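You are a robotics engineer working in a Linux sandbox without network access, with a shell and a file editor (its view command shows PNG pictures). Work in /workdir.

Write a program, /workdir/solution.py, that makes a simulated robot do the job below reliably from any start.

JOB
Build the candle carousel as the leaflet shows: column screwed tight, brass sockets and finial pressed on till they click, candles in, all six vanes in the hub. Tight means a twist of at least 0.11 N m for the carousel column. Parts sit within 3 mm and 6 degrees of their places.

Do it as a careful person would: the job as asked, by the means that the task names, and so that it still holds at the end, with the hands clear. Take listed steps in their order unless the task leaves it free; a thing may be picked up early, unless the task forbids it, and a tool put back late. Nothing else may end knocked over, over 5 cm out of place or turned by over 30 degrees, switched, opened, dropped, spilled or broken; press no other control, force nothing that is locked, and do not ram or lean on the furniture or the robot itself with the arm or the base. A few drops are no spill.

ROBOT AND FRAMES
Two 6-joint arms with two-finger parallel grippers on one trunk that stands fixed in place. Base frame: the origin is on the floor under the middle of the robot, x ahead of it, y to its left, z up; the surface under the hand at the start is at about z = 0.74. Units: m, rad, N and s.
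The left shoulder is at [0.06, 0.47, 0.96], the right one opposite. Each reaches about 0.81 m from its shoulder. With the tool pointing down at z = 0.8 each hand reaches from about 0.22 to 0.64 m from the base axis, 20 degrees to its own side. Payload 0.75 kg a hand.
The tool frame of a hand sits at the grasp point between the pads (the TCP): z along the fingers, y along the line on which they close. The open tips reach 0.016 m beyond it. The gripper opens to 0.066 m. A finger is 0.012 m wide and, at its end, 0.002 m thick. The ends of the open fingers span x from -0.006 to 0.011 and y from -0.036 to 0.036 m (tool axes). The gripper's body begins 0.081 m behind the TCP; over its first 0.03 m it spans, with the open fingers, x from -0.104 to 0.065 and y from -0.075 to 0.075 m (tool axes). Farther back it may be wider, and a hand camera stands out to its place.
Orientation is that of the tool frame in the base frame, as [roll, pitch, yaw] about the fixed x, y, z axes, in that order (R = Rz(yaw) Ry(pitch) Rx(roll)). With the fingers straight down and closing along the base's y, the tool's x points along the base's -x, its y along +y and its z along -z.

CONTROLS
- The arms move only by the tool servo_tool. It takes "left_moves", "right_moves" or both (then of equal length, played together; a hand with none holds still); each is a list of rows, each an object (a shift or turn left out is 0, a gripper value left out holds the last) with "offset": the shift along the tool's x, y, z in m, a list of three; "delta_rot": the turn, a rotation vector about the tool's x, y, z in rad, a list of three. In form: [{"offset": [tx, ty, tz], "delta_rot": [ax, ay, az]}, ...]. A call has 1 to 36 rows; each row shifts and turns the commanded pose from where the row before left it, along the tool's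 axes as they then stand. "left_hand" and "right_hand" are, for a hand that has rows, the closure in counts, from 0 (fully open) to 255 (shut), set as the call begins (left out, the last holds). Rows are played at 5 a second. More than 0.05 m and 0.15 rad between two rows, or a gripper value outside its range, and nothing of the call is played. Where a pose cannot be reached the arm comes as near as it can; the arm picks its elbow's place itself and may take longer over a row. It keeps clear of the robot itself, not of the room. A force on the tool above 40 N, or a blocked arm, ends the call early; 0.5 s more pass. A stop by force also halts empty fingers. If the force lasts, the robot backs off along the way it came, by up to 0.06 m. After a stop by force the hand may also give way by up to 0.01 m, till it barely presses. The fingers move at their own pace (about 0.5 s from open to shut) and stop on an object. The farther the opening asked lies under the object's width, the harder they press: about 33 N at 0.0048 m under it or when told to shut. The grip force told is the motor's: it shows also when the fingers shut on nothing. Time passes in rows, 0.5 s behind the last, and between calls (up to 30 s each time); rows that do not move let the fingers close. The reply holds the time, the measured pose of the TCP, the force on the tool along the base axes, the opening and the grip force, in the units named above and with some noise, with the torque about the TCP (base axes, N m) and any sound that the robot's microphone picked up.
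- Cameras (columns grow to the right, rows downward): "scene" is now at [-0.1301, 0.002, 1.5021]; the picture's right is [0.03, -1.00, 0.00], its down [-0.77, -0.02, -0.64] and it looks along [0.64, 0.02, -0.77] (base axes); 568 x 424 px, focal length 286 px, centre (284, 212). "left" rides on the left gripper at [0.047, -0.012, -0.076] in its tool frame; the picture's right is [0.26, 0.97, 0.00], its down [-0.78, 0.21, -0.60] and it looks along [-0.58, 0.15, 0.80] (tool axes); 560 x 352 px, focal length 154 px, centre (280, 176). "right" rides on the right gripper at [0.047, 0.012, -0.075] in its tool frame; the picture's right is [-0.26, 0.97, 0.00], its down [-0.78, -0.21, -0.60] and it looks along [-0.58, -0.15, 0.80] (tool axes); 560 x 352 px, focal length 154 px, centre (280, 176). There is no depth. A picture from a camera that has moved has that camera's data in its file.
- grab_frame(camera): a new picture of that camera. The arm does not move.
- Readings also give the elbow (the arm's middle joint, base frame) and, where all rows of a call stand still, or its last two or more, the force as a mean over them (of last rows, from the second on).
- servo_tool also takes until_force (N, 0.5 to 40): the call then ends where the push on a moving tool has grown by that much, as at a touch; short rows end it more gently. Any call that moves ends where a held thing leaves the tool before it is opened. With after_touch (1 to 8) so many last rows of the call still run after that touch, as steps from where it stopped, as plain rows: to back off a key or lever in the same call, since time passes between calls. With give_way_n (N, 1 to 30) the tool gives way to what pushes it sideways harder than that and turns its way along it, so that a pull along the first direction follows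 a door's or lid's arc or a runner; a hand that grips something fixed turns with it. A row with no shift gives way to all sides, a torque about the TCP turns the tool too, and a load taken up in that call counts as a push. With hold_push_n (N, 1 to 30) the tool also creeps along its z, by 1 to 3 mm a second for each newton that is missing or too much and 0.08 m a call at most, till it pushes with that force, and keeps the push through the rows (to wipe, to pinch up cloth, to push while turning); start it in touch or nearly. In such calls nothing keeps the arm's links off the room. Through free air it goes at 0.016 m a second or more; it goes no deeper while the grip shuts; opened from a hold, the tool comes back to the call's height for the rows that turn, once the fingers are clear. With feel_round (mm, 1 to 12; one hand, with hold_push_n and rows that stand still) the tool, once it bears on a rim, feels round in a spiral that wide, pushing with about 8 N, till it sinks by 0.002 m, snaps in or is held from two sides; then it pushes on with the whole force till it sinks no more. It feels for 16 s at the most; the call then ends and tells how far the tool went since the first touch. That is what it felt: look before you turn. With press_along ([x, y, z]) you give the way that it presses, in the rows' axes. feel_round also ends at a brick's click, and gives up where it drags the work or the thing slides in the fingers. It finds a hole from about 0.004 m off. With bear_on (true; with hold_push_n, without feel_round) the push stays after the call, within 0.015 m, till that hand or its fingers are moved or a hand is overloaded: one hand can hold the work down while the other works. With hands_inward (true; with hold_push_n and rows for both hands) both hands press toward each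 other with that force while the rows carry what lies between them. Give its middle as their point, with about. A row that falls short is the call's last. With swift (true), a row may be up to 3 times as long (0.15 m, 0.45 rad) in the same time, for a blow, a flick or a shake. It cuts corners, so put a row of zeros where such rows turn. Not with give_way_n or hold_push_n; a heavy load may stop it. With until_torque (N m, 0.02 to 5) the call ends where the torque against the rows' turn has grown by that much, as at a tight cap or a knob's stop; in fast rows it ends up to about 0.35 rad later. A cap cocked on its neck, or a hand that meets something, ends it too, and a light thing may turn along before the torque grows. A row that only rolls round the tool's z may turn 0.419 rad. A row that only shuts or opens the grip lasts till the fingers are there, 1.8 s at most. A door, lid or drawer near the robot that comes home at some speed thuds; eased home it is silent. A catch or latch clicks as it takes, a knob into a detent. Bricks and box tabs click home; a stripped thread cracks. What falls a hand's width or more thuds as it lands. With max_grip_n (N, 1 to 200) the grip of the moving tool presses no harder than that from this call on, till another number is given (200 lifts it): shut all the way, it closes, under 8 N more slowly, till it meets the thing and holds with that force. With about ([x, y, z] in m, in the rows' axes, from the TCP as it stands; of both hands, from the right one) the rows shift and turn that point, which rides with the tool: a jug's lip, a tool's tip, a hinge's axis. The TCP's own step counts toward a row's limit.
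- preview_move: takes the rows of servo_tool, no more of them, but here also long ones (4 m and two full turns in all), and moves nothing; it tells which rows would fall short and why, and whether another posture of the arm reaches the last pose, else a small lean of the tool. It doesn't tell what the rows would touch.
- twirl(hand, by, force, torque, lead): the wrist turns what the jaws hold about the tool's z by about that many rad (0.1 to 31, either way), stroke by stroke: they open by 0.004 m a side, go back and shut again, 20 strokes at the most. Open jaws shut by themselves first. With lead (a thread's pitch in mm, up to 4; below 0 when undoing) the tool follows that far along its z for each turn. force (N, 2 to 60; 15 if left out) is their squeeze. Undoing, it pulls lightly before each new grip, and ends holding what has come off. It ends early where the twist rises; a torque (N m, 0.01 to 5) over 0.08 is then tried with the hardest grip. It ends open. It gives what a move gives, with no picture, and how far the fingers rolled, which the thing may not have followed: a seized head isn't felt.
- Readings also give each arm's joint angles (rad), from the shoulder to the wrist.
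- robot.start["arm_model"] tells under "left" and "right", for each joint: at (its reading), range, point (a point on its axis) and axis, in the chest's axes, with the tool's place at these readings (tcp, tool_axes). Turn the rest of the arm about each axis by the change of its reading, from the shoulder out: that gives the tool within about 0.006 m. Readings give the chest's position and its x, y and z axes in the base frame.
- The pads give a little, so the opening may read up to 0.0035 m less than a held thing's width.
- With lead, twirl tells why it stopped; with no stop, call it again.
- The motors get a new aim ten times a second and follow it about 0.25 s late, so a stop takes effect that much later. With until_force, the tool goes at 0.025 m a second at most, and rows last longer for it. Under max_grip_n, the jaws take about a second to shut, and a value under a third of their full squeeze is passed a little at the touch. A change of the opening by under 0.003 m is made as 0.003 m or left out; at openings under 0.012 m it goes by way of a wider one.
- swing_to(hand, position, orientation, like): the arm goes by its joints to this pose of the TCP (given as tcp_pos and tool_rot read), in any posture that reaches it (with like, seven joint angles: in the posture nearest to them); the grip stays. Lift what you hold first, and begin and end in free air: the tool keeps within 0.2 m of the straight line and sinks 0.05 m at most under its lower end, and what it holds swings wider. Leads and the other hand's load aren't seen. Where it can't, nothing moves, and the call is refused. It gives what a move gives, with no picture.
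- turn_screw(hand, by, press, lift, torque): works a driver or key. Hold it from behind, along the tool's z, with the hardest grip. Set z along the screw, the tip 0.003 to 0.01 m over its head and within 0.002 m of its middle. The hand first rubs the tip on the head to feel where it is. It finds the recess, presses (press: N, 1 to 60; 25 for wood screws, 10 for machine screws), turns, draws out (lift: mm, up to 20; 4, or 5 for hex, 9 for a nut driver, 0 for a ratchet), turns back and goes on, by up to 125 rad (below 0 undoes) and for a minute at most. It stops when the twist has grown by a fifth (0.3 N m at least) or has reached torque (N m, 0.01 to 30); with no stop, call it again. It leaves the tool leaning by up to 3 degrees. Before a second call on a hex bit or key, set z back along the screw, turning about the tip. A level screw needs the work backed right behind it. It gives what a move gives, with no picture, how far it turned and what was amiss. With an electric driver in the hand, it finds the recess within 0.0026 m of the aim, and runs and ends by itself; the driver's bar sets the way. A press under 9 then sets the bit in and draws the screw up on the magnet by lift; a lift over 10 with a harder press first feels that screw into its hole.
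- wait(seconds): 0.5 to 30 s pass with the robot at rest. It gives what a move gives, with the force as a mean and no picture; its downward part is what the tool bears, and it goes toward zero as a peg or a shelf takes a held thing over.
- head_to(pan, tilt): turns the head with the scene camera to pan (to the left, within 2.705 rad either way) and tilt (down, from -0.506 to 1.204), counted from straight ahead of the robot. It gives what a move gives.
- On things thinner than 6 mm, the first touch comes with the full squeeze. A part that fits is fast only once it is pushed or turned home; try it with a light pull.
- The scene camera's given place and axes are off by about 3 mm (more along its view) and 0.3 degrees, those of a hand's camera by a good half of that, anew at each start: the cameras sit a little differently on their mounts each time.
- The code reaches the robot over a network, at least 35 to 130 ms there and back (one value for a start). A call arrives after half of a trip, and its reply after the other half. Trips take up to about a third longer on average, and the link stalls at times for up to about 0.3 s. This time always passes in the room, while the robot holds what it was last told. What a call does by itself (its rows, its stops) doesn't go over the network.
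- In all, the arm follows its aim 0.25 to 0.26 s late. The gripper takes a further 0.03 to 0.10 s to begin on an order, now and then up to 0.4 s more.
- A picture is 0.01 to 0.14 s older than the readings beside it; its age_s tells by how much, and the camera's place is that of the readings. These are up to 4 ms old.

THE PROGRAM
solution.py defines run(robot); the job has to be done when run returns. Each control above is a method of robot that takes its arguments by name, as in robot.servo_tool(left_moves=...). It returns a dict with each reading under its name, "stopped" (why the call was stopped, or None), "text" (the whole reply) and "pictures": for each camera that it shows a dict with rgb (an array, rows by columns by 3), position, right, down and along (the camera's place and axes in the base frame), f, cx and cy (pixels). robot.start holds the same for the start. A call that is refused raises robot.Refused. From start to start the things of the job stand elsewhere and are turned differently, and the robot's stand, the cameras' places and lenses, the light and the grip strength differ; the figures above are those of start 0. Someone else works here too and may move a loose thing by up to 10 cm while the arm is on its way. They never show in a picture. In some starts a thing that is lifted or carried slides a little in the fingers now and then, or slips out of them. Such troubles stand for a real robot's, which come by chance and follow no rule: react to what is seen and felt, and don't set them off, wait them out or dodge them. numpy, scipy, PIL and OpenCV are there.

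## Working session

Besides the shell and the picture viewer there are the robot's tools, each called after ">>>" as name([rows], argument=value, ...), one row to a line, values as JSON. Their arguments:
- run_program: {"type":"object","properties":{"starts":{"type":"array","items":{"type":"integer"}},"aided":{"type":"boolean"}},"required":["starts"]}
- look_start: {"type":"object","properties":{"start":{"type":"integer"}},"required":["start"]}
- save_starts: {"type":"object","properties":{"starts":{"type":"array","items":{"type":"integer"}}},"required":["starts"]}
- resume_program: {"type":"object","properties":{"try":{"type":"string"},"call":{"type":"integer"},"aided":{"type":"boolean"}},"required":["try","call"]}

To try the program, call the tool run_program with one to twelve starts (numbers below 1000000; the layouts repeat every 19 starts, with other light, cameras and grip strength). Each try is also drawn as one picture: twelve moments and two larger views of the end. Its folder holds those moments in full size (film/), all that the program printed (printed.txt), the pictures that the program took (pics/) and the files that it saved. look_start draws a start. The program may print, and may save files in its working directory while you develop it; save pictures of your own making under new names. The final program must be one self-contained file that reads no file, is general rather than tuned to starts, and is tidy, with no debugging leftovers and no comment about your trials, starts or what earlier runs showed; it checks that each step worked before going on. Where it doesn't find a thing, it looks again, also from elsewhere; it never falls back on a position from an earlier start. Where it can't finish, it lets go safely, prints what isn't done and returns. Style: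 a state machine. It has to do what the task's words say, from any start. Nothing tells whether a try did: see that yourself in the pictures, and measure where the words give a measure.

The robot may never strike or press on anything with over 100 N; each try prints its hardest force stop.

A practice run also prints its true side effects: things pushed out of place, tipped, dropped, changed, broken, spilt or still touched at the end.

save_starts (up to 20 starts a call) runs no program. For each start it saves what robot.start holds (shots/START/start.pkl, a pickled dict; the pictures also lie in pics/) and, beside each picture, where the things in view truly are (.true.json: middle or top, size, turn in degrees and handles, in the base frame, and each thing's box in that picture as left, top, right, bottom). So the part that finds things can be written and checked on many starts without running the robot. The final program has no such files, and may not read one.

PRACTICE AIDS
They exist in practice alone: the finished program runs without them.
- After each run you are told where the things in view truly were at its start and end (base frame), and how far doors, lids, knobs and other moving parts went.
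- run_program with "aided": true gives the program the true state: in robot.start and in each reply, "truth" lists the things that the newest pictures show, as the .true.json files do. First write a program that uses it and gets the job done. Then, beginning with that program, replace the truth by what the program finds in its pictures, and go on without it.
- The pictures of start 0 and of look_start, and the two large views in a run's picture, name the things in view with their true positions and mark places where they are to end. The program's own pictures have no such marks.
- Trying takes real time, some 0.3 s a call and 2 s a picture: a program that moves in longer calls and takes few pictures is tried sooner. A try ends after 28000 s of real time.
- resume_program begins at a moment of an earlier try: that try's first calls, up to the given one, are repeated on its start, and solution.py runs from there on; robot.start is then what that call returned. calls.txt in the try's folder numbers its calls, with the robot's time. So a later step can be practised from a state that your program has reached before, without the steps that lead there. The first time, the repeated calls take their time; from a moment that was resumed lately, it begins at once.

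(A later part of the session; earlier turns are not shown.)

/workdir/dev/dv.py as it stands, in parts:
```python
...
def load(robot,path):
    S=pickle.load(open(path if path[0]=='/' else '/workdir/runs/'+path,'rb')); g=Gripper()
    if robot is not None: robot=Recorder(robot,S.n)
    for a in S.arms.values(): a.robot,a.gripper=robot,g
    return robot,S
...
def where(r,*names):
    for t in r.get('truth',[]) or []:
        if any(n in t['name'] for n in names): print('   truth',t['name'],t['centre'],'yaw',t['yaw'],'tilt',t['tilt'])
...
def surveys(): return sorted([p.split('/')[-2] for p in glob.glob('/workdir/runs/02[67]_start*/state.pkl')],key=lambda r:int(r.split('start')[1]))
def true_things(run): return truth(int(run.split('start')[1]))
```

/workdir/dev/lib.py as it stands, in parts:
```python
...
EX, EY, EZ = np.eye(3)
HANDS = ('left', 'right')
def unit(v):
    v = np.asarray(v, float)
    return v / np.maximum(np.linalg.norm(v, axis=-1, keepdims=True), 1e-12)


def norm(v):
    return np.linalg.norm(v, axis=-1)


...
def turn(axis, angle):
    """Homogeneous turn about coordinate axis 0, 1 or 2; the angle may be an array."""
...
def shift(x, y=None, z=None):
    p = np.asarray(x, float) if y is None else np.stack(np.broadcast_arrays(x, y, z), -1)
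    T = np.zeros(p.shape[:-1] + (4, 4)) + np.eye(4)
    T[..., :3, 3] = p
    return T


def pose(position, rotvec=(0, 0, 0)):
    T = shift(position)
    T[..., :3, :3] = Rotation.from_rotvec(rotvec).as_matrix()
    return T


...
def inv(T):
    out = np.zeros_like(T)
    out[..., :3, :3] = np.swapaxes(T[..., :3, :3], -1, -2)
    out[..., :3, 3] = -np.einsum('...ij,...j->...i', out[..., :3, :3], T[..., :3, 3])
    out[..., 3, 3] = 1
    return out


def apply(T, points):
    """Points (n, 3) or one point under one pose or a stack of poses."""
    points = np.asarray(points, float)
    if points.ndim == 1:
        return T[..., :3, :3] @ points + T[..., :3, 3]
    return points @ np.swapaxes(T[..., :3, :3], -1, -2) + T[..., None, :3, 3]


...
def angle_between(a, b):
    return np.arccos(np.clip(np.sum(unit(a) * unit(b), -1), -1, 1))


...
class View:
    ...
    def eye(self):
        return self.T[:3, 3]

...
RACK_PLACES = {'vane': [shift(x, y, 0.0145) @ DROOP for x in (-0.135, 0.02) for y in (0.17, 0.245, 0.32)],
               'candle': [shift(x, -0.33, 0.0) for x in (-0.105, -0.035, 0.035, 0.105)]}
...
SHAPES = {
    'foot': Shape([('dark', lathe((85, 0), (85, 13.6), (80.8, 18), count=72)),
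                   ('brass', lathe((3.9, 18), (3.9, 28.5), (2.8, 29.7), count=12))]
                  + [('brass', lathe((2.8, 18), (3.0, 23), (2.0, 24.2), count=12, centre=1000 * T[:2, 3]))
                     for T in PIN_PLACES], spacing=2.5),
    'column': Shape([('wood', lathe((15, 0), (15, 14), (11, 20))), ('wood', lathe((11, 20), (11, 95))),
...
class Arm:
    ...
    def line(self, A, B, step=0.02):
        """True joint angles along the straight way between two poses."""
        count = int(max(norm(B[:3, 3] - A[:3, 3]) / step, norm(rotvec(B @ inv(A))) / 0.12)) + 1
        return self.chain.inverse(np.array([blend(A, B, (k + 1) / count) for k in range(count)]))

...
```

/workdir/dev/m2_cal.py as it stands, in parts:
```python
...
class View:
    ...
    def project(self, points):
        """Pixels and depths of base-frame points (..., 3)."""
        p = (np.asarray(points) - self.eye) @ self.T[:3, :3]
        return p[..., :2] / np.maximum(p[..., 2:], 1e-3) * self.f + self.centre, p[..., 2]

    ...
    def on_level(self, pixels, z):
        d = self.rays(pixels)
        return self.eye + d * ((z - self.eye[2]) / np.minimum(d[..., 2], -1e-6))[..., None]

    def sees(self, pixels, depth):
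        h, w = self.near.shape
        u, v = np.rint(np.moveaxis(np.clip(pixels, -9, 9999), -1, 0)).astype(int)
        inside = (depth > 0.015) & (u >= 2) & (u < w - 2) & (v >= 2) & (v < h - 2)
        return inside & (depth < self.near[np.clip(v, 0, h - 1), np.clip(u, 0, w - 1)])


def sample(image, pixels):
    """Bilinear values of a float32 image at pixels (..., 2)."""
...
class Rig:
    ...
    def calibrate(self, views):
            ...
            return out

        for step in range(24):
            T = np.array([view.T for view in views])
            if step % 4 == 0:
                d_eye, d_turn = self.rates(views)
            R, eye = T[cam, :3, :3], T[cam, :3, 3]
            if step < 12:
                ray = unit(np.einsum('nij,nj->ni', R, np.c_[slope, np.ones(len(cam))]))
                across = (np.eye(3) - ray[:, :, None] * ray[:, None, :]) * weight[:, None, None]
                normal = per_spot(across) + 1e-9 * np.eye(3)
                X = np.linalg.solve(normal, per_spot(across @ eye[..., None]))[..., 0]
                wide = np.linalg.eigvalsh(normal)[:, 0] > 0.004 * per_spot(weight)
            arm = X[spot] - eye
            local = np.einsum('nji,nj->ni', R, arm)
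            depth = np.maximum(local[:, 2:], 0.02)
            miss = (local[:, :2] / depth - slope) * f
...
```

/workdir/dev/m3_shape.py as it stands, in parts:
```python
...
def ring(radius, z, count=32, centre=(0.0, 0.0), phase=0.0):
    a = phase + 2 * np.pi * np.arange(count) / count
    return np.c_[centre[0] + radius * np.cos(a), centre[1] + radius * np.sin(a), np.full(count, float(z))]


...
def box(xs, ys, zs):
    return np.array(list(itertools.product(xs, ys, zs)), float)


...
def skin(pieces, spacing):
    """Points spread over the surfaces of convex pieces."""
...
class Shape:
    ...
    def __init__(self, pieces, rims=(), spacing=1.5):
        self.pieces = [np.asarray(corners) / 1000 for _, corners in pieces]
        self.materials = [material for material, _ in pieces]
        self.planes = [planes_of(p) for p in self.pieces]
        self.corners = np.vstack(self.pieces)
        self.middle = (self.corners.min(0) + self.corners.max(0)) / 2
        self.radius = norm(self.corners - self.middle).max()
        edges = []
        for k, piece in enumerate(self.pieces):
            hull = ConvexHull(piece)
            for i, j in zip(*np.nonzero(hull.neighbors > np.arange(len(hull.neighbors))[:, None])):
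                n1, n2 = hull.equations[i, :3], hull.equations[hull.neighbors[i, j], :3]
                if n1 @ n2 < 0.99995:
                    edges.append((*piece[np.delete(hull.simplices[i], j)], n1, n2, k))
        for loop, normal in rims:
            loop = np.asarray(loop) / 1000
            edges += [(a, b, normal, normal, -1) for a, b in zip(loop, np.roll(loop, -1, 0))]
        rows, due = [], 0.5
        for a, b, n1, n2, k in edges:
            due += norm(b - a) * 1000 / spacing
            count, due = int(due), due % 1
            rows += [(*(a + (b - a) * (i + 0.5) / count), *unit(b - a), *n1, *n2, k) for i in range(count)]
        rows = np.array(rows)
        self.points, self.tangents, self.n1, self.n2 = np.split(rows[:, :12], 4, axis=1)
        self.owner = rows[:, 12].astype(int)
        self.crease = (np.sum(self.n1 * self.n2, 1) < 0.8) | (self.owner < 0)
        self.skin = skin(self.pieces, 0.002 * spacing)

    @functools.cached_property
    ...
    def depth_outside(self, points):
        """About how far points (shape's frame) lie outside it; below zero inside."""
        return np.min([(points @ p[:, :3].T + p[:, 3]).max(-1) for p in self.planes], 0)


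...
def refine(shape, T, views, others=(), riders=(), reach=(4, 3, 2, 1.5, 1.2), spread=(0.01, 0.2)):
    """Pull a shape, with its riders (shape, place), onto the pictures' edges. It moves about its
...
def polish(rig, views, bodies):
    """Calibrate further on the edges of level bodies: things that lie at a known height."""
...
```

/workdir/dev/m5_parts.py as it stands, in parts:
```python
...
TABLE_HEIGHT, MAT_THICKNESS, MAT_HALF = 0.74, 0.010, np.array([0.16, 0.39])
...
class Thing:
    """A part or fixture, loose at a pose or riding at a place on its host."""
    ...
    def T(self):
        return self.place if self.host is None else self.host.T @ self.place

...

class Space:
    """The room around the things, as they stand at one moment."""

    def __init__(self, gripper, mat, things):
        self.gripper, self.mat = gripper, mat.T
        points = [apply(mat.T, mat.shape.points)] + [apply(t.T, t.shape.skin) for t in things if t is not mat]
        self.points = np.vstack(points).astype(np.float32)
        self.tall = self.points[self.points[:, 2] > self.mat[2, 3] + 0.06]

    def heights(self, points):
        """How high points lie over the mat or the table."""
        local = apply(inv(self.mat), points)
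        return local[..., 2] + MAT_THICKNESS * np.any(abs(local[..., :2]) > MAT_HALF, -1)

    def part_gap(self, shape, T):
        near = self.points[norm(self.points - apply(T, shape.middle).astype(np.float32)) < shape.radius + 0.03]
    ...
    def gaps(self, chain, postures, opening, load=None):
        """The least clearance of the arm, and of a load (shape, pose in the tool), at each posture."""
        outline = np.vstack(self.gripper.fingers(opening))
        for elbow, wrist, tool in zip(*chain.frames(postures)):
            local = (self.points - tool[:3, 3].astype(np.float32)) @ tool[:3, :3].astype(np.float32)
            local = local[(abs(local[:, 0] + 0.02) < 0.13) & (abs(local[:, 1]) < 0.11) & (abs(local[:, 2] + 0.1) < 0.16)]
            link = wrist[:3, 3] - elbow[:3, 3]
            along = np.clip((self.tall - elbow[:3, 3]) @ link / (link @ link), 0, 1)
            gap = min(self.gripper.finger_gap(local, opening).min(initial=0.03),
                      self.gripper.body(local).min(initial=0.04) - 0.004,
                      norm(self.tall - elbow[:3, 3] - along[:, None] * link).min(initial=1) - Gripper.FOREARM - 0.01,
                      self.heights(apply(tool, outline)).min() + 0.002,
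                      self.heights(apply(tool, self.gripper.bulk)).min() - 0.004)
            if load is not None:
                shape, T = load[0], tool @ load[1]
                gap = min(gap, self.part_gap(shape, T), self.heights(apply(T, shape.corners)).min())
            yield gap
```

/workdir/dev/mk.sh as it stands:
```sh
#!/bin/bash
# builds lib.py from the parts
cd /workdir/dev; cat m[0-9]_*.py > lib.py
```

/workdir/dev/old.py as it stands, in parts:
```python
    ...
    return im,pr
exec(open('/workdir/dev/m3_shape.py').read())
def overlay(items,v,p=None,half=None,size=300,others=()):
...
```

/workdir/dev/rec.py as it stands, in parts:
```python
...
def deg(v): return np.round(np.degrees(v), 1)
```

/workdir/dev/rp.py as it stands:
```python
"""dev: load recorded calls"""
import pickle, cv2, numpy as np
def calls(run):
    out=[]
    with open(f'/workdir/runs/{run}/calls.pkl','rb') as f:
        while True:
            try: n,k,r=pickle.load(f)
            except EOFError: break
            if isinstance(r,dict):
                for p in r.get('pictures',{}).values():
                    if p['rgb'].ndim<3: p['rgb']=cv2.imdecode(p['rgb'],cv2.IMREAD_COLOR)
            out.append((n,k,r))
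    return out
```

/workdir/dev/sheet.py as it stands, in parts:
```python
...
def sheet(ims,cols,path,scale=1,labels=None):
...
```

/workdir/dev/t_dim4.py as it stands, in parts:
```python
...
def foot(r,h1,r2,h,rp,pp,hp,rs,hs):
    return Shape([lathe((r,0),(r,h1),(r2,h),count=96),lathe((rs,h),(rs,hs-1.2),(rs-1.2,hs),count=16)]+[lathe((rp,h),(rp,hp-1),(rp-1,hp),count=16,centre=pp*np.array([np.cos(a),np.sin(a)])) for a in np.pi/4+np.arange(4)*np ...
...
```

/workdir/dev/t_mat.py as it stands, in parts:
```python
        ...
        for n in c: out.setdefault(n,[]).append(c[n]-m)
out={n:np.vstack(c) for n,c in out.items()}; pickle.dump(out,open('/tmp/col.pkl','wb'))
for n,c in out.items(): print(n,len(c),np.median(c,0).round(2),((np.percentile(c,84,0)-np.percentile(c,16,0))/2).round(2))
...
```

```bash
cd /workdir/dev
cat > m8_find.py <<'EOF'

# ----------------------------------------------------------- finding things

class Palette:
    """Tells materials apart by tone: log brightness, redness and blueness against the mat's."""

    TONES = {'green': ((-0.05, 0.0, 0.0), (0.25, 0.04, 0.05)), 'wood': ((-0.05, 0.24, -0.28), (0.28, 0.08, 0.09)),
             'dark': ((-0.8, 0.41, -0.08), (0.3, 0.09, 0.08)), 'red': ((-1.3, 1.35, 0.0), (0.4, 0.3, 0.15)),
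             'brass': ((-0.6, 0.42, -0.85), (0.55, 0.2, 0.35)), 'cream': ((0.32, 0.0, 0.12), (0.15, 0.04, 0.07)),
             'table': ((0.05, 0.13, -0.12), (0.2, 0.05, 0.07)), 'other': ((-0.5, 0.1, 0.0), (1.5, 0.6, 0.6))}
    NAMES = list(TONES)[:6]

    def __init__(self):
        self.cast = {camera: np.array([0.05, -0.26]) for camera in HANDS + ('scene',)}
        self.ground = shift(0.47, 0.05, TABLE_HEIGHT)

    @staticmethod
    def tones(view):
        r, g, b = np.log(cv2.GaussianBlur(view.rgb.astype(np.float32), (0, 0), 0.6) + 12).transpose(2, 0, 1)
        return np.dstack([g, r - g, b - g])

    def ground_tones(self, view, tones, half):
        pixel, depth = view.project(apply(self.ground, box(*np.linspace(-half, half, 40).T, (0,))))
        return sample(tones, pixel[view.sees(pixel, depth)])

    def balance(self, views, mat):
        self.ground = mat.T
        for camera in self.cast:
            tones = np.vstack([self.ground_tones(v, self.tones(v), 0.9 * MAT_HALF) for v in views if v.camera == camera])
            self.cast[camera] = np.median(tones[:, 1:], 0)
        for view in views:
            view.cache.pop('materials', None)

    def materials(self, view):
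        """Each pixel's likelihood (0 to 255) of showing each material."""
        if 'materials' not in view.cache:
            tones = self.tones(view)
            ground = self.ground_tones(view, tones, MAT_HALF + 0.04)
            level = np.percentile(ground[:, 0] if len(ground) > 40 else tones[np.isinf(view.near), 0], 60)
            tones -= np.r_[level, self.cast[view.camera]].astype(np.float32)
            odds = np.dstack([(1 + np.square((tones - mean) / spread) @ np.ones(3, np.float32) / 8) ** -5.5 / spread.prod()
                              for mean, spread in np.array(list(self.TONES.values()), np.float32)])
            view.cache['materials'] = (255 * odds[..., :6] / odds.sum(-1, keepdims=True)).astype(np.uint8)
        return view.cache['materials']


class Volume:
    """For each cell of a box, how well the views agree that it holds each material."""

    def __init__(self, palette, views, low, high, step):
        self.low, self.step = np.asarray(low, float), step
        size = np.rint((np.asarray(high) - self.low) / step).astype(int) + 1
        self.cells = (np.indices(size).reshape(3, -1).T * step + self.low).astype(np.float32)
        total, weight = np.zeros((len(self.cells), 6), np.float32), np.full(len(self.cells), 0.03, np.float32)
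        for view in views:
            local = (self.cells - view.eye.astype(np.float32)) @ view.T[:3, :3].astype(np.float32)
            pixel = local[:, :2] * (np.float32(view.f) / np.maximum(local[:, 2:], 1e-3)) + view.centre.astype(np.float32)
            seen = np.flatnonzero(view.sees(pixel, local[:, 2]))
            worth = (view.f / 700) ** 2 / np.maximum(np.square(local[seen]).sum(1), 0.03)
            total[seen] += sample(palette.materials(view), pixel[seen]) * worth[:, None]
            weight[seen] += 255 * worth
        self.table = np.square(total / weight[:, None]).reshape(*size, 6)

    def erase(self, shape, T, margin):
        near = np.flatnonzero(np.all(abs(self.cells - apply(T, shape.middle)) < shape.radius + margin, 1))
        self.table.reshape(-1, 6)[near[shape.depth_outside(apply(inv(T), self.cells[near])) < margin]] = 0

    def match(self, shape, poses):
        """How much more of the shape's materials there is just inside it than just outside."""
        points, names, weights = shape.probes
        index = np.rint((apply(poses, points) - self.low) / self.step).astype(int)
        cells = np.ravel_multi_index(np.moveaxis(index, -1, 0), self.table.shape[:3], mode='clip')
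        return self.table.reshape(-1, 6)[cells, [Palette.NAMES.index(name) for name in names]] @ weights


def evolve(poses, judge, centre, spread, rng, rounds=9):
    """Improve on the best of many poses by trial. `judge` may mend poses, and scores them."""
    for k in range(rounds):
        poses, scores = judge(poses)
        best = poses[np.argsort(-scores)[:40 - 3 * k]]
        brood = np.repeat(best, 14, 0)
        change = rng.normal(size=(len(brood), 6)) * spread * 0.8 ** k * rng.uniform(0.2, 1.3, (len(brood), 1))
        middle = apply(brood, centre)
        poses = np.concatenate([best, pose(middle + change[:, :3], change[:, 3:]) @ shift(-middle) @ brood])
    return best[0], scores.max()


def resting_poses(shape, volume, cells, rng):
    """Poses in which the shape might rest, each with a point of its main material at one of the cells."""
    hull, count = ConvexHull(shape.corners), len(cells)
    a, b, c = np.moveaxis(shape.corners[hull.simplices], 1, 0)
    area = norm(np.cross(b - a, c - a))
    down = hull.equations[rng.choice(len(area), count, p=area / area.sum()), :3]
    down[::5] = -EZ
    poses = turn(2, rng.uniform(0, 2 * np.pi, count)) @ turn(1, np.arccos(np.clip(-down[:, 2], -1, 1))) \
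        @ turn(2, -np.arctan2(down[:, 1], down[:, 0]))
    inner = shape.probes[0][(shape.probes[2] > 0) & (shape.probes[1] == shape.materials[0])]
    return shift(cells - np.einsum('nij,nj->ni', poses[:, :3, :3], inner[rng.integers(len(inner), size=count)])) @ poses


def candidates(shape, volume, mat, count, rng, seeds=()):
    """The likeliest poses of a part that lies about, each at another place, with their scores."""
    feet = shape.skin[rng.permutation(len(shape.skin))[:120]]

    def judge(poses):
        gap = heights(mat.T, apply(poses, feet)).min(1)
        lift = np.where(fresh, 0, np.maximum(gap, 0))
        poses = shift(0, 0, lift - gap) @ poses
        return poses, volume.match(shape, poses) - 5 * np.minimum(lift, 0.016)

    mass = volume.table[..., Palette.NAMES.index(shape.materials[0])].ravel().astype(float) ** 2 + 1e-12
    cells = volume.cells[rng.choice(len(mass), 9000, p=mass / mass.sum())]
    fresh = True
    poses, scores = judge(resting_poses(shape, volume, cells, rng))
    poses = np.concatenate([poses, np.reshape(seeds, (-1, 4, 4))])
    scores = np.r_[scores, volume.match(shape, poses[len(scores):])]
    middles, found, fresh = apply(poses, shape.middle), [], False
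    while len(found) < count and scores.max() > 0:
        near = norm(middles - middles[scores.argmax()]) < min(0.03, shape.radius)
        spread = np.repeat([0.004, 0.004 / shape.radius + 0.03], 3)
        found.append(evolve(poses[near], judge, shape.middle, spread, rng))
        scores[near | (norm(middles - apply(found[-1][0], shape.middle)) < 0.02)] = 0
    return found
EOF
python3 - <<'EOF'
s=open('m3_shape.py').read()
s=s.replace('''        self.skin = skin(self.pieces, 0.002 * spacing)
''','''        self.margin = 0.002 * spacing
        self.skin = skin(self.pieces, self.margin)

    @functools.cached_property
    def probes(self):
        """Points just inside and just outside the edges, their materials and their signed weights."""
        out, names = unit(self.n1 + self.n2), np.array(self.materials)[self.owner]
        outside = self.points + 1.3 * self.margin * out
        fit = (self.owner >= 0) & names.astype(bool) & (self.depth_outside(outside) > 0.6 * self.margin)
        groups = [np.flatnonzero(fit & (names == name)) for name in sorted(set(names[fit]))]
        shares = np.sqrt([len(group) for group in groups])
        keep = np.concatenate([np.random.default_rng(0).choice(group, int(70 * share / shares.sum()))
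                               for group, share in zip(groups, shares)])
        return (np.vstack([(self.points - 0.7 * self.margin * out)[keep], outside[keep]]), np.tile(names[keep], 2),
                np.repeat([1, -1], len(keep)) / len(keep))
''')
open('m3_shape.py','w').write(s)
s=open('m5_parts.py').read()
s=s.replace('''    def heights(self, points):
        """How high points lie over the mat or the table."""
        local = apply(inv(self.mat), points)
        return local[..., 2] + MAT_THICKNESS * np.any(abs(local[..., :2]) > MAT_HALF, -1)

''','')
s=s.replace('self.heights(','heights(self.mat, ')
s=s.replace('''class Space:''','''def heights(mat, points):
    """How high points lie over the table, or over the mat at its pose."""
    local = apply(inv(mat), points)
    return local[..., 2] + MAT_THICKNESS * ((abs(local[..., 0]) > MAT_HALF[0]) | (abs(local[..., 1]) > MAT_HALF[1]))


class Space:''')
open('m5_parts.py','w').write(s)
EOF
sh mk.sh; cat > t_det0.py <<'EOF'
from dv import *
ims=[]
for run in sys.argv[1:]:
    _,S=load(None,f'/tmp/S_{run}.pkl'); V=S.V; mat=Thing('mat',S.mat); pal=Palette(); t0=time.time(); pal.balance(V,mat); print(pal.cast,time.time()-t0)
    for v in V: pal.materials(v)
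    print(time.time()-t0); c=mat.T[:3,3]
    vol=Volume(pal,V[1:],c+[-.23,-.48,-.009],c+[.29,.56,.033],.003); print(time.time()-t0,vol.table.shape)
    col=np.array([[0,60,0],[255,150,50],[120,60,255],[255,0,0],[255,255,0],[255,255,255]],float)
    for k in (2,6): ims.append((vol.table[::-1,::-1,k]@col).clip(0,255).astype(np.uint8))
sheet(ims,2,'/workdir/v/a.png',2.3)
EOF
python3 t_det0.py 026_start3 026_start1 027_start8
```

```text
{'left': array([ 0.0827, -0.2714], dtype=float32), 'right': array([ 0.0318, -0.2342], dtype=float32), 'scene': array([ 0.0879, -0.3265], dtype=float32)} 0.06912899017333984
0.9900827407836914
3.8408384323120117 (174, 348, 15, 6)
{'left': array([ 0.0486, -0.236 ], dtype=float32), 'right': array([ 0.0599, -0.2793], dtype=float32), 'scene': array([ 0.0604, -0.3057], dtype=float32)} 0.0801856517791748
1.1567203998565674
3.5346548557281494 (174, 348, 15, 6)
{'left': array([ 0.0713, -0.2789], dtype=float32), 'right': array([ 0.0376, -0.2429], dtype=float32), 'scene': array([ 0.0868, -0.3401], dtype=float32)} 0.06339526176452637
0.9684972763061523
4.412313938140869 (174, 348, 15, 6)
```

View /workdir/v/a.png

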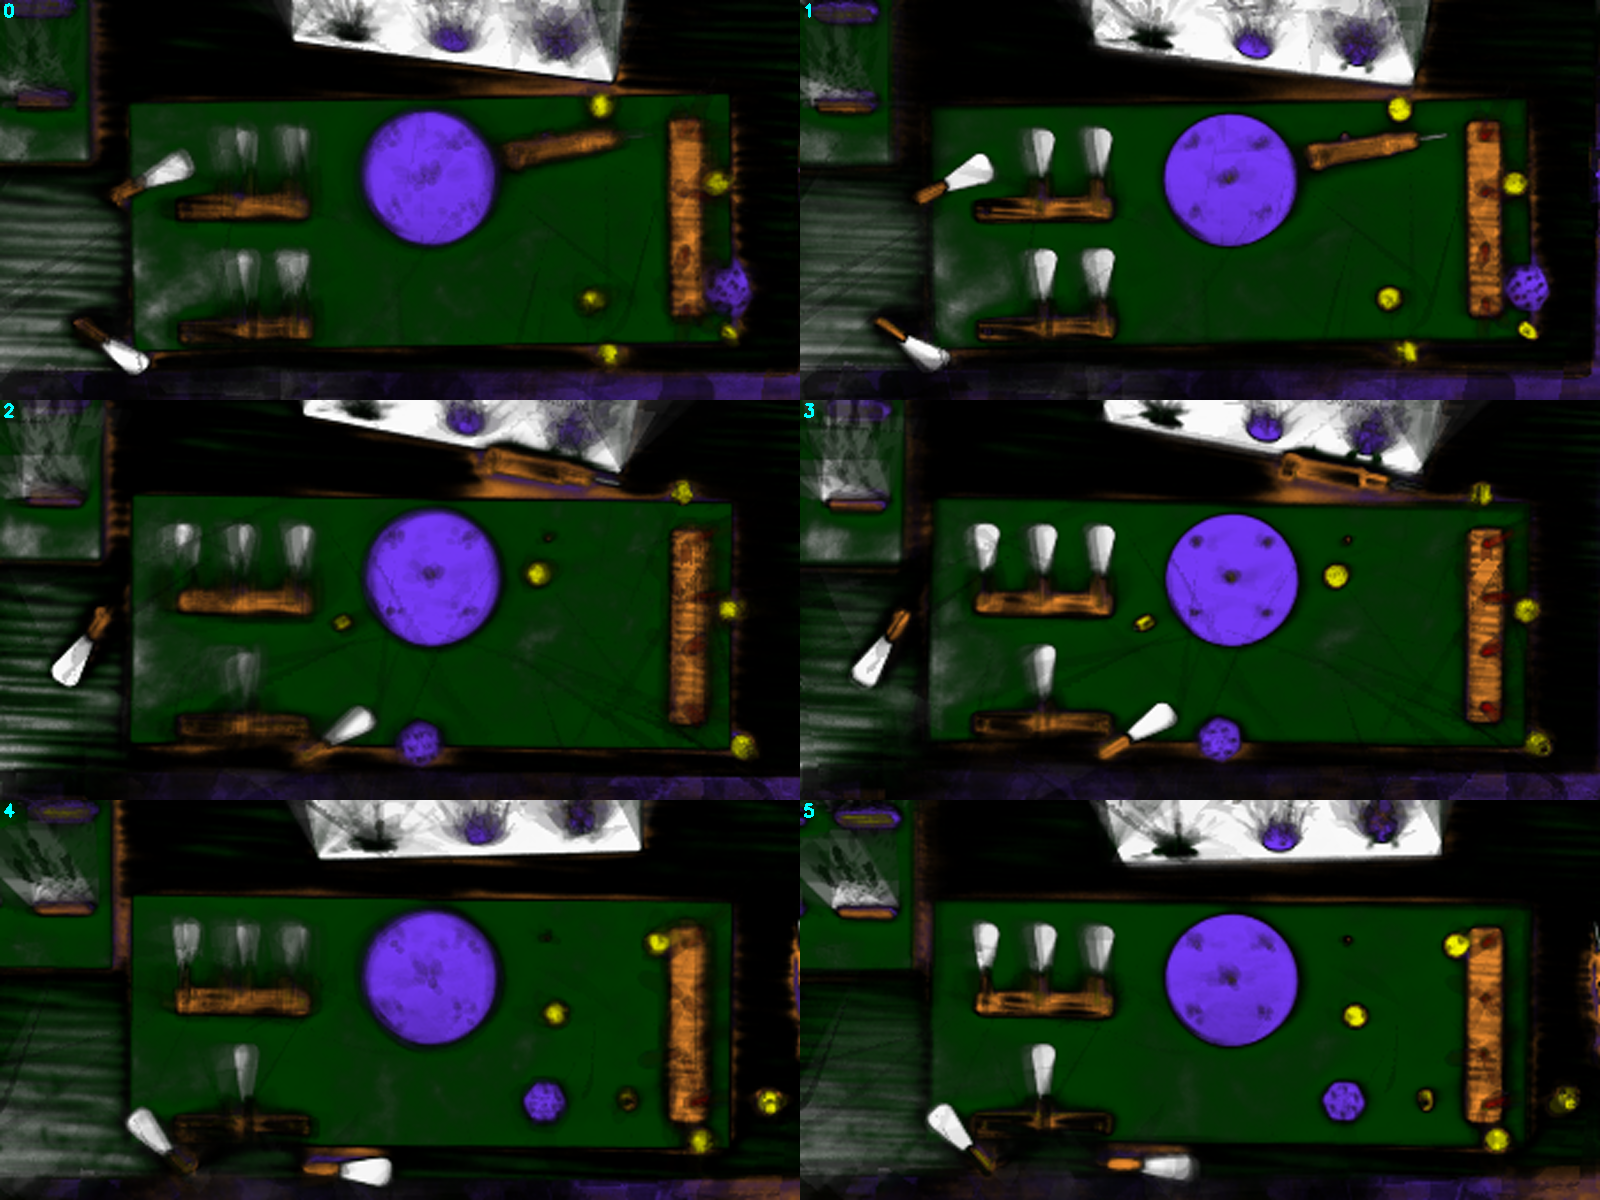

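```bash
cd /workdir/dev; cat > t_det1.py <<'EOF'
from dv import *
NAME={'column':'column','vane':'vane','socket':'socket','hub':'hub','foot':'foot','candle':'chime','finial':'finial'}
def best_views(views,point,count=10):
    d=[]
    for v in views:
        px,z=v.project(point+ring(.01,0,4)); d.append(v.sees(px,z).mean()/norm(point-v.eye)**2*v.f**2)
    return [views[i] for i in np.argsort(d)[::-1][:count] if d[i]>0]
for run in surveys()[int(sys.argv[1])::int(sys.argv[2])]:
    _,S=load(None,f'/tmp/S_{run}.pkl'); V=S.V; mat=Thing('mat',S.mat); pal=Palette(); t0=time.time(); pal.balance(V,mat); rng=np.random.default_rng(0)
    c=mat.T[:3,3]; vol=Volume(pal,V[1:],c+[-.24,-.6,-.009],c+[.29,.58,.039],.003)
    tr=true_things(run); ft=[t for t in tr if 'foot' in t['name']][0]; off=S.foot[:3,3]-[*ft['centre'][:2],.751]
    vol.erase(SHAPES['racks'],mat.T,.002)
    print(run); out=[]
    for kind,n in (('foot',1),('hub',1),('column',1),('vane',6),('socket',4),('finial',1)):
        sh=SHAPES[kind]; t1=time.time(); C=candidates(sh,vol,mat,n+3,rng,[mat.T@T for T in RACK_PLACES.get(kind,[])]); t2=time.time()
        F=[(refine(sh,T,best_views(V[1:],apply(T,sh.middle)),reach=(5,4,3,2,1.5,1.2)),s,T) for T,s in C]; F.sort(key=lambda f:-f[0].score-f[1]); line=[]
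        for k,(f,s,T) in enumerate(F[:n+1]):
            m=apply(f.T,sh.middle)-off; ts=[t for t in tr if NAME[kind] in t['name']]; t=min(ts,key=lambda t:norm(m-t['centre'])) if ts else None
            e=norm(m-t['centre'])*1000 if t else 99
            line.append(('| ' if k==n else '')+f"{s:.2f}/{f.score:.2f}"+(f" e{e:.0f} t{deg(angle_between(f.T[:3,2],EZ)):.0f}/{t['tilt']}" if e<25 else f" ?t{deg(angle_between(f.T[:3,2],EZ)):.0f}"))
            if k<n: vol.erase(sh,f.T,.004); out.append((kind,f.T,f.score))
        print(f'  {kind}',', '.join(line))
    pickle.dump(out,open(f'/tmp/D_{run}.pkl','wb')); print('  ',round(time.time()-t0),'s')
EOF
(python3 t_det1.py 0 2 > /tmp/o0 2>&1 & python3 t_det1.py 1 2 > /tmp/o1 2>&1; wait); cat /tmp/o0 /tmp/o1
```

```text
027_start0
  foot 0.55/0.73 e0 t0/0, | 0.57/0.69 e0 t0/0
  hub 0.48/0.78 e1 t180/0, | 0.22/0.23 ?t159
  column 0.34/0.71 e3 t91/91, | 0.32/0.34 ?t87
  vane 0.39/0.72 e1 t3/3, 0.37/0.72 e2 t3/3, 0.35/0.73 e2 t3/3, 0.35/0.68 e2 t3/3, 0.32/0.69 e2 t3/3, 0.21/0.26 ?t81, | 0.20/0.26 ?t13
  socket 0.32/0.57 e3 t174/0, 0.29/0.54 e4 t162/0, 0.29/0.46 e3 t138/0, 0.24/0.50 ?t48, | 0.25/0.47 e4 t151/0
  finial 0.60/0.70 ?t89, | 0.34/0.44 ?t81
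   18 s
027_start2
  foot 0.60/0.64 e0 t0/0, | 0.60/0.64 e0 t0/0
  hub 0.44/0.66 e1 t180/0, | 0.19/0.26 ?t103
  column 0.20/0.21 ?t86, | 0.18/0.20 ?t85
  vane 0.44/0.61 e1 t18/17, 0.42/0.61 e2 t36/34, 0.37/0.64 e1 t3/3, 0.34/0.65 e0 t4/3, 0.32/0.65 e1 t3/3, 0.29/0.65 e1 t4/3, | 0.24/0.20 ?t94
  socket 0.38/0.45 ?t14, 0.27/0.53 e2 t162/0, 0.37/0.42 ?t24, 0.33/0.46 e1 t7/0, | 0.41/0.35 e3 t18/0
  finial 0.42/0.47 ?t93, | 0.40/0.42 ?t61
   16 s
026_start4
  foot 0.53/0.63 e0 t1/0, | 0.52/0.63 e0 t1/0
  hub 0.37/0.58 e4 t179/0, | 0.19/0.17 ?t91
  column 0.22/0.57 e2 t94/94, | 0.29/0.23 ?t92
  vane 0.47/0.65 e11 t162/17, 0.43/0.66 e1 t3/3, 0.45/0.58 e10 t152/29, 0.34/0.68 e2 t3/3, 0.34/0.57 e2 t4/3, 0.30/0.38 e6 t152/3, | 0.26/0.18 ?t142
  socket 0.41/0.54 e4 t171/0, 0.40/0.53 e1 t5/0, 0.37/0.53 e5 t169/0, 0.36/0.46 e4 t27/0, | 0.21/0.58 ?t12
  finial 0.40/0.54 ?t89, | 0.33/0.42 ?t171
   17 s
026_start7
  foot 0.58/0.73 e0 t0/0, | 0.53/0.73 e0 t0/0
  hub 0.37/0.66 e4 t164/16, | 0.22/0.12 ?t102
  column 0.26/0.67 e2 t91/91, | 0.26/0.67 e2 t91/91
  vane 0.44/0.71 e4 t29/31, 0.40/0.72 e2 t3/3, 0.36/0.71 e3 t3/3, 0.39/0.66 e2 t17/17, 0.41/0.55 e11 t145/33, 0.22/0.15 ?t109, | 0.21/0.16 ?t19
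  socket 0.26/0.54 e4 t164/0, 0.26/0.49 e2 t163/0, 0.29/0.44 e2 t54/9, 0.31/0.40 ?t123, | 0.29/0.41 ?t141
  finial 0.36/0.58 ?t94, | 0.20/0.41 ?t21
   17 s
026_start9
  foot 0.63/0.73 e0 t0/0, | 0.61/0.68 e0 t0/0
  hub 0.32/0.78 e3 t21/21, | 0.24/0.30 ?t107
  column 0.28/0.53 e3 t91/91, | 0.21/0.26 ?t91
  vane 0.42/0.72 e2 t3/3, 0.40/0.72 e2 t3/3, 0.37/0.69 e2 t3/3, 0.35/0.71 e2 t3/3, 0.34/0.69 e3 t3/3, 0.30/0.67 e3 t3/3, | 0.19/0.14 ?t74
  socket 0.29/0.62 e5 t172/0, 0.31/0.52 e2 t162/0, 0.26/0.54 ?t158, 0.40/0.39 e3 t173/61, | 0.38/0.37 e2 t8/61
  finial 0.29/0.58 ?t90, | 0.24/0.39 ?t106
   17 s
027_start12
  foot 0.61/0.62 e0 t0/0, | 0.61/0.62 e0 t0/0
  hub 0.41/0.48 e2 t179/0, | 0.21/0.27 ?t100
  column 0.22/0.14 ?t92, | 0.19/0.12 ?t3
  vane 0.38/0.67 e1 t3/3, 0.33/0.67 e1 t4/3, 0.32/0.64 e1 t4/3, 0.31/0.32 e16 t95/17, 0.20/0.23 e15 t8/85, 0.21/0.21 ?t11, | 0.19/0.22 ?t107
  socket 0.35/0.50 e1 t158/0, 0.37/0.44 e1 t166/0, 0.35/0.45 e2 t105/109, 0.35/0.44 e1 t164/109, | 0.42/0.37 ?t44
  finial 0.41/0.33 ?t62, | 0.43/0.28 ?t117
   15 s
026_start18
  foot 0.59/0.62 e0 t0/0, | 0.59/0.62 e0 t0/0
  hub 0.50/0.80 e2 t180/0, | 0.20/0.31 ?t100
  column 0.28/0.65 e1 t89/89, | 0.26/0.32 ?t85
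  vane 0.35/0.60 e2 t4/3, 0.34/0.60 e3 t4/3, 0.42/0.51 e3 t29/29, 0.31/0.61 e2 t4/3, 0.19/0.24 ?t156, 0.23/0.20 ?t56, | 0.21/0.19 ?t57
  socket 0.28/0.64 ?t172, 0.31/0.50 e3 t13/9, 0.32/0.48 e3 t17/0, 0.32/0.45 e2 t146/9, | 0.26/0.38 e4 t126/0
  finial 0.50/0.69 ?t90, | 0.28/0.50 ?t25
   14 s
026_start1
  foot 0.61/0.67 e0 t0/0, | 0.60/0.63 e0 t0/0
  hub 0.41/0.75 e2 t180/0, | 0.18/0.14 ?t89
  column 0.20/0.26 ?t86, | 0.15/0.16 ?t3
  vane 0.53/0.52 e6 t33/34, 0.44/0.60 e3 t17/17, 0.41/0.62 e2 t4/3, 0.37/0.59 e3 t4/3, 0.32/0.58 e4 t5/3, 0.31/0.58 e3 t4/3, | 0.24/0.20 ?t55
  socket 0.35/0.64 e1 t5/0, 0.37/0.51 e2 t15/0, 0.23/0.52 e5 t165/0, 0.23/0.51 e5 t158/0, | 0.23/0.42 e4 t164/63
  finial 0.33/0.40 ?t122, | 0.34/0.39 ?t113
   19 s
026_start3
  foot 0.61/0.68 e0 t0/0, | 0.57/0.63 e0 t0/0
  hub 0.40/0.54 e1 t179/0, | 0.30/0.15 ?t26
  column 0.31/0.64 e1 t91/91, | 0.25/0.15 ?t4
  vane 0.41/0.71 e2 t17/17, 0.41/0.71 e1 t3/3, 0.40/0.69 e1 t3/3, 0.32/0.71 e1 t3/3, 0.34/0.69 e2 t4/3, 0.29/0.32 e15 t90/13, | 0.25/0.25 ?t8
  socket 0.29/0.52 e3 t172/0, 0.30/0.49 e1 t1/0, 0.31/0.47 e1 t4/0, 0.35/0.41 ?t118, | 0.28/0.37 e1 t18/68
  finial 0.52/0.50 ?t108, | 0.42/0.37 ?t45
   16 s
027_start5
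  foot 0.61/0.70 e0 t0/0, | 0.60/0.70 e0 t0/0
  hub 0.57/0.76 e1 t180/0, | 0.24/0.33 ?t99
  column 0.26/0.61 e2 t93/93, | 0.25/0.29 ?t87
  vane 0.51/0.64 e3 t32/34, 0.38/0.70 e1 t3/3, 0.35/0.69 e1 t4/3, 0.35/0.68 e1 t4/3, 0.31/0.66 e2 t5/6, 0.20/0.29 ?t88, | 0.22/0.20 ?t173
  socket 0.37/0.72 e0 t2/0, 0.39/0.46 e3 t167/109, 0.33/0.48 ?t29, 0.36/0.41 e1 t157/0, | 0.31/0.42 ?t18
  finial 0.46/0.68 ?t88, | 0.23/0.32 ?t61
   17 s
027_start8
  foot 0.56/0.62 e0 t0/0, | 0.56/0.62 e0 t0/0
  hub 0.49/0.62 e1 t0/0, | 0.25/0.19 ?t28
  column 0.30/0.49 e2 t91/91, | 0.31/0.11 ?t9
  vane 0.50/0.58 e2 t31/31, 0.37/0.58 e1 t3/3, 0.38/0.55 e2 t34/31, 0.37/0.55 e2 t4/3, 0.35/0.56 e2 t3/3, 0.30/0.54 e2 t4/3, | 0.24/0.14 ?t127
  socket 0.40/0.47 e1 t9/0, 0.37/0.46 e2 t6/0, 0.36/0.41 e1 t160/0, 0.32/0.42 ?t150, | 0.27/0.32 e2 t11/0
  finial 0.37/0.36 ?t21, | 0.34/0.30 ?t110
   15 s
027_start10
  foot 0.60/0.66 e0 t0/0, | 0.60/0.62 e0 t0/0
  hub 0.52/0.68 e1 t179/0, | 0.18/0.19 ?t96
  column 0.26/0.45 e2 t98/98, | 0.27/0.15 ?t1
  vane 0.47/0.58 e2 t30/30, 0.44/0.60 e1 t4/3, 0.41/0.58 e1 t4/3, 0.37/0.60 e2 t4/3, 0.37/0.59 e1 t3/3, 0.35/0.59 e2 t4/3, | 0.29/0.37 e5 t11/3
  socket 0.40/0.57 e2 t112/109, 0.33/0.61 ?t4, 0.41/0.47 e2 t31/109, 0.42/0.45 e2 t33/109, | 0.29/0.54 e2 t8/0
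  finial 0.49/0.60 ?t92, | 0.33/0.38 ?t81
   16 s
027_start13
  foot 0.57/0.69 e0 t0/0, | 0.55/0.69 e0 t0/0
  hub 0.35/0.71 e1 t167/14, | 0.25/0.23 ?t54
  column 0.28/0.56 e1 t91/91, | 0.23/0.25 ?t84
  vane 0.45/0.71 e1 t18/17, 0.41/0.71 e1 t4/3, 0.37/0.69 e1 t3/3, 0.34/0.69 e1 t4/3, 0.35/0.66 e1 t3/3, 0.26/0.36 e4 t128/3, | 0.21/0.28 ?t86
  socket 0.42/0.59 ?t6, 0.30/0.66 e1 t1/0, 0.41/0.41 e1 t29/0, 0.38/0.40 e3 t11/0, | 0.27/0.50 e4 t174/0
  finial 0.48/0.69 ?t88, | 0.30/0.35 ?t124
   18 s
```

```bash
cd /workdir/dev; cat > t_col2.py <<'EOF'
# labelled pixels from good fits
from dv import *
out={}
rng=np.random.default_rng(0)
def mask(v,pieces,T):
    m=np.zeros(v.near.shape,np.uint8)
    for p in pieces:
        px,d=v.project(apply(T,p))
        if d.min()>.02 and abs(px).max()<3000: cv2.fillConvexPoly(m,cv2.convexHull((px*16).astype(np.int32)),1,8,4)
    return m
for run in surveys():
    _,S=load(None,f'/tmp/S_{run}.pkl'); V=S.V; mat=Thing('mat',S.mat); pal=Palette(); pal.balance(V,mat); D=pickle.load(open(f'/tmp/D_{run}.pkl','rb'))
    D=[(k,T,s) for k,T,s in D]+[('racks',mat.T,1)]+[('candle',mat.T@T,1) for T in RACK_PLACES['candle']]
    for v in V[1:]:
        tones=pal.tones(v); g=pal.ground_tones(v,tones,MAT_HALF+.04)
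        if len(g)<40: continue
        tones-=np.r_[np.percentile(g[:,0],60),pal.cast[v.camera]].astype(np.float32)
        P=v.on_level(np.stack(np.meshgrid(np.arange(560),np.arange(352)),-1),.745); L=apply(inv(mat.T),P.reshape(-1,3)).reshape(P.shape); free=cv2.erode(np.isinf(v.near).astype(np.uint8),np.ones((7,7)))>0
        free&=norm(P-v.eye)<.42
        M=[(k,m,s,mask(v,[p for p,n in zip(SHAPES[k].pieces,SHAPES[k].materials) if n==m],T)) for k,T,s in D for m in set(SHAPES[k].materials)]
        cnt=sum(m for *_,m in M); er=lambda m,n: cv2.erode(m.astype(np.uint8),np.ones((n,n)))>0
        put=lambda n,m: out.setdefault(n,[]).append(tones[m&free][rng.permutation((m&free).sum())[:400]])
        for k,m,s,mk in M:
            if m and s>(.44 if k in('socket','column') else .55): put(m+':'+k,er((mk>0)&(cnt==1),3))
        o=(abs(L[...,:2])-MAT_HALF).max(-1); empty=er(cnt==0,5); close=empty&~er(cnt==0,21)
        tab=(o>.012)&(L[...,0]>-.19)&(L[...,0]<.18)&(L[...,1]>-.46)&((L[...,1]<.42)|(L[...,0]<.05))&(L[...,1]<.6)
        put('green:mat',empty&(o<-.012)); put('green:near',close&(o<-.012)); put('table:top',empty&tab); put('table:near',close&tab)
out={n:np.vstack(c) for n,c in out.items()}; pickle.dump(out,open('/tmp/col.pkl','wb'))
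for n,c in sorted(out.items()): print(n,len(c),np.median(c,0).round(2),((np.percentile(c,84,0)-np.percentile(c,16,0))/2).round(2))
im=np.zeros((1000,1600,3),np.uint8)+255
cols={'green:near':(0,160,0),'table:top':(0,200,255),'table:near':(200,200,0),'wood:column':(0,0,255),'wood:vane':(255,0,0),'brass:socket':(255,0,255),'dark:hub':(0,0,0),'cream:vane':(160,160,160)}
for i in range(1500):
  for n,col in cols.items():
    g,r,b=out[n][rng.integers(len(out[n]))]
    cv2.circle(im,(int(100+r*900),int(130-b*700)),1,col,-1); cv2.circle(im,(int(900+r*900),int(130-g*260)),1,col,-1); cv2.circle(im,(int(950-b*500),int(630-g*260)),1,col,-1)
cv2.imwrite('/workdir/v/a.png',im)
EOF
python3 t_col2.py
```

```text
numpy/_core/fromnumeric.py:3860: RuntimeWarning: Mean of empty slice.
  return _methods._mean(a, axis=axis, dtype=dtype,
numpy/_core/_methods.py:136: RuntimeWarning: invalid value encountered in divide
  ret = um.true_divide(
Traceback (most recent call last):
  File "/workdir/dev/t_col2.py", line 29, in <module>
    for n,c in sorted(out.items()): print(n,len(c),np.median(c,0).round(2),((np.percentile(c,84,0)-np.percentile(c,16,0))/2).round(2))
                                                                             ~~~~~~~~~~~~~^^^^^^^^
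IndexError: index -1 is out of bounds for axis 0 with size 0
```

View /workdir/v/a.png

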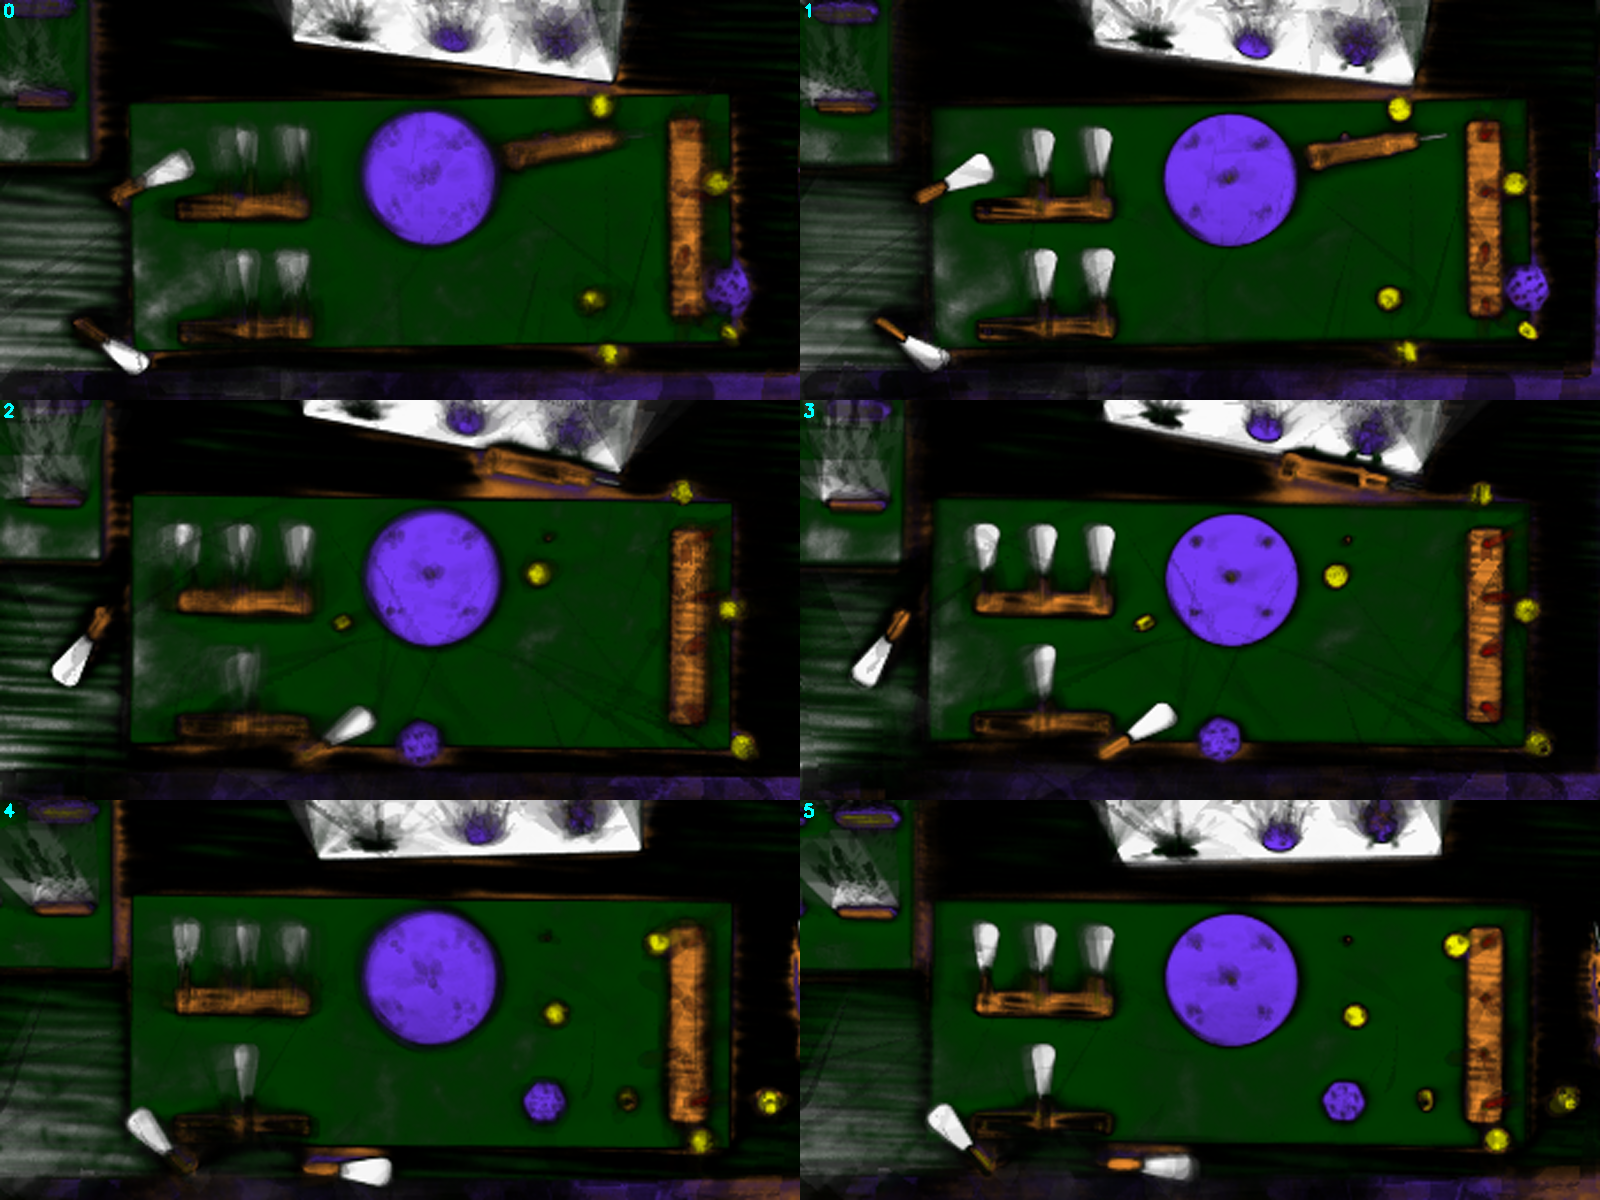

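```bash
cd /workdir/dev; sed -i "s|out={n:np.vstack(c) for n,c in out.items()};|out={n:np.vstack(c) for n,c in out.items() if len(np.vstack(c))};|" t_col2.py; python3 t_col2.py
```

```text
brass:finial 11334 [-0.29  0.26 -0.91] [0.35 0.12 0.32]
brass:socket 49466 [-0.61  0.38 -0.83] [0.5  0.2  0.41]
cream:vane 171879 [ 0.26 -0.02  0.14] [0.06 0.02 0.06]
dark:foot 101955 [-0.8   0.41 -0.1 ] [0.19 0.06 0.05]
dark:hub 47780 [-0.95  0.38 -0.08] [0.52 0.08 0.07]
green:mat 145600 [-0.01 -0.01  0.02] [0.12 0.02 0.04]
green:near 145545 [-0.1  -0.   -0.01] [0.18 0.03 0.05]
red:candle 17917 [-1.27  1.31  0.06] [0.37 0.35 0.11]
table:near 114663 [-0.01  0.14 -0.12] [0.17 0.06 0.07]
table:top 145600 [ 0.06  0.11 -0.1 ] [0.12 0.06 0.09]
wood:column 46117 [-0.12  0.25 -0.3 ] [0.29 0.11 0.09]
wood:racks 131158 [-0.06  0.21 -0.25] [0.29 0.09 0.09]
wood:vane 42613 [-0.08  0.22 -0.27] [0.35 0.12 0.1 ]
```

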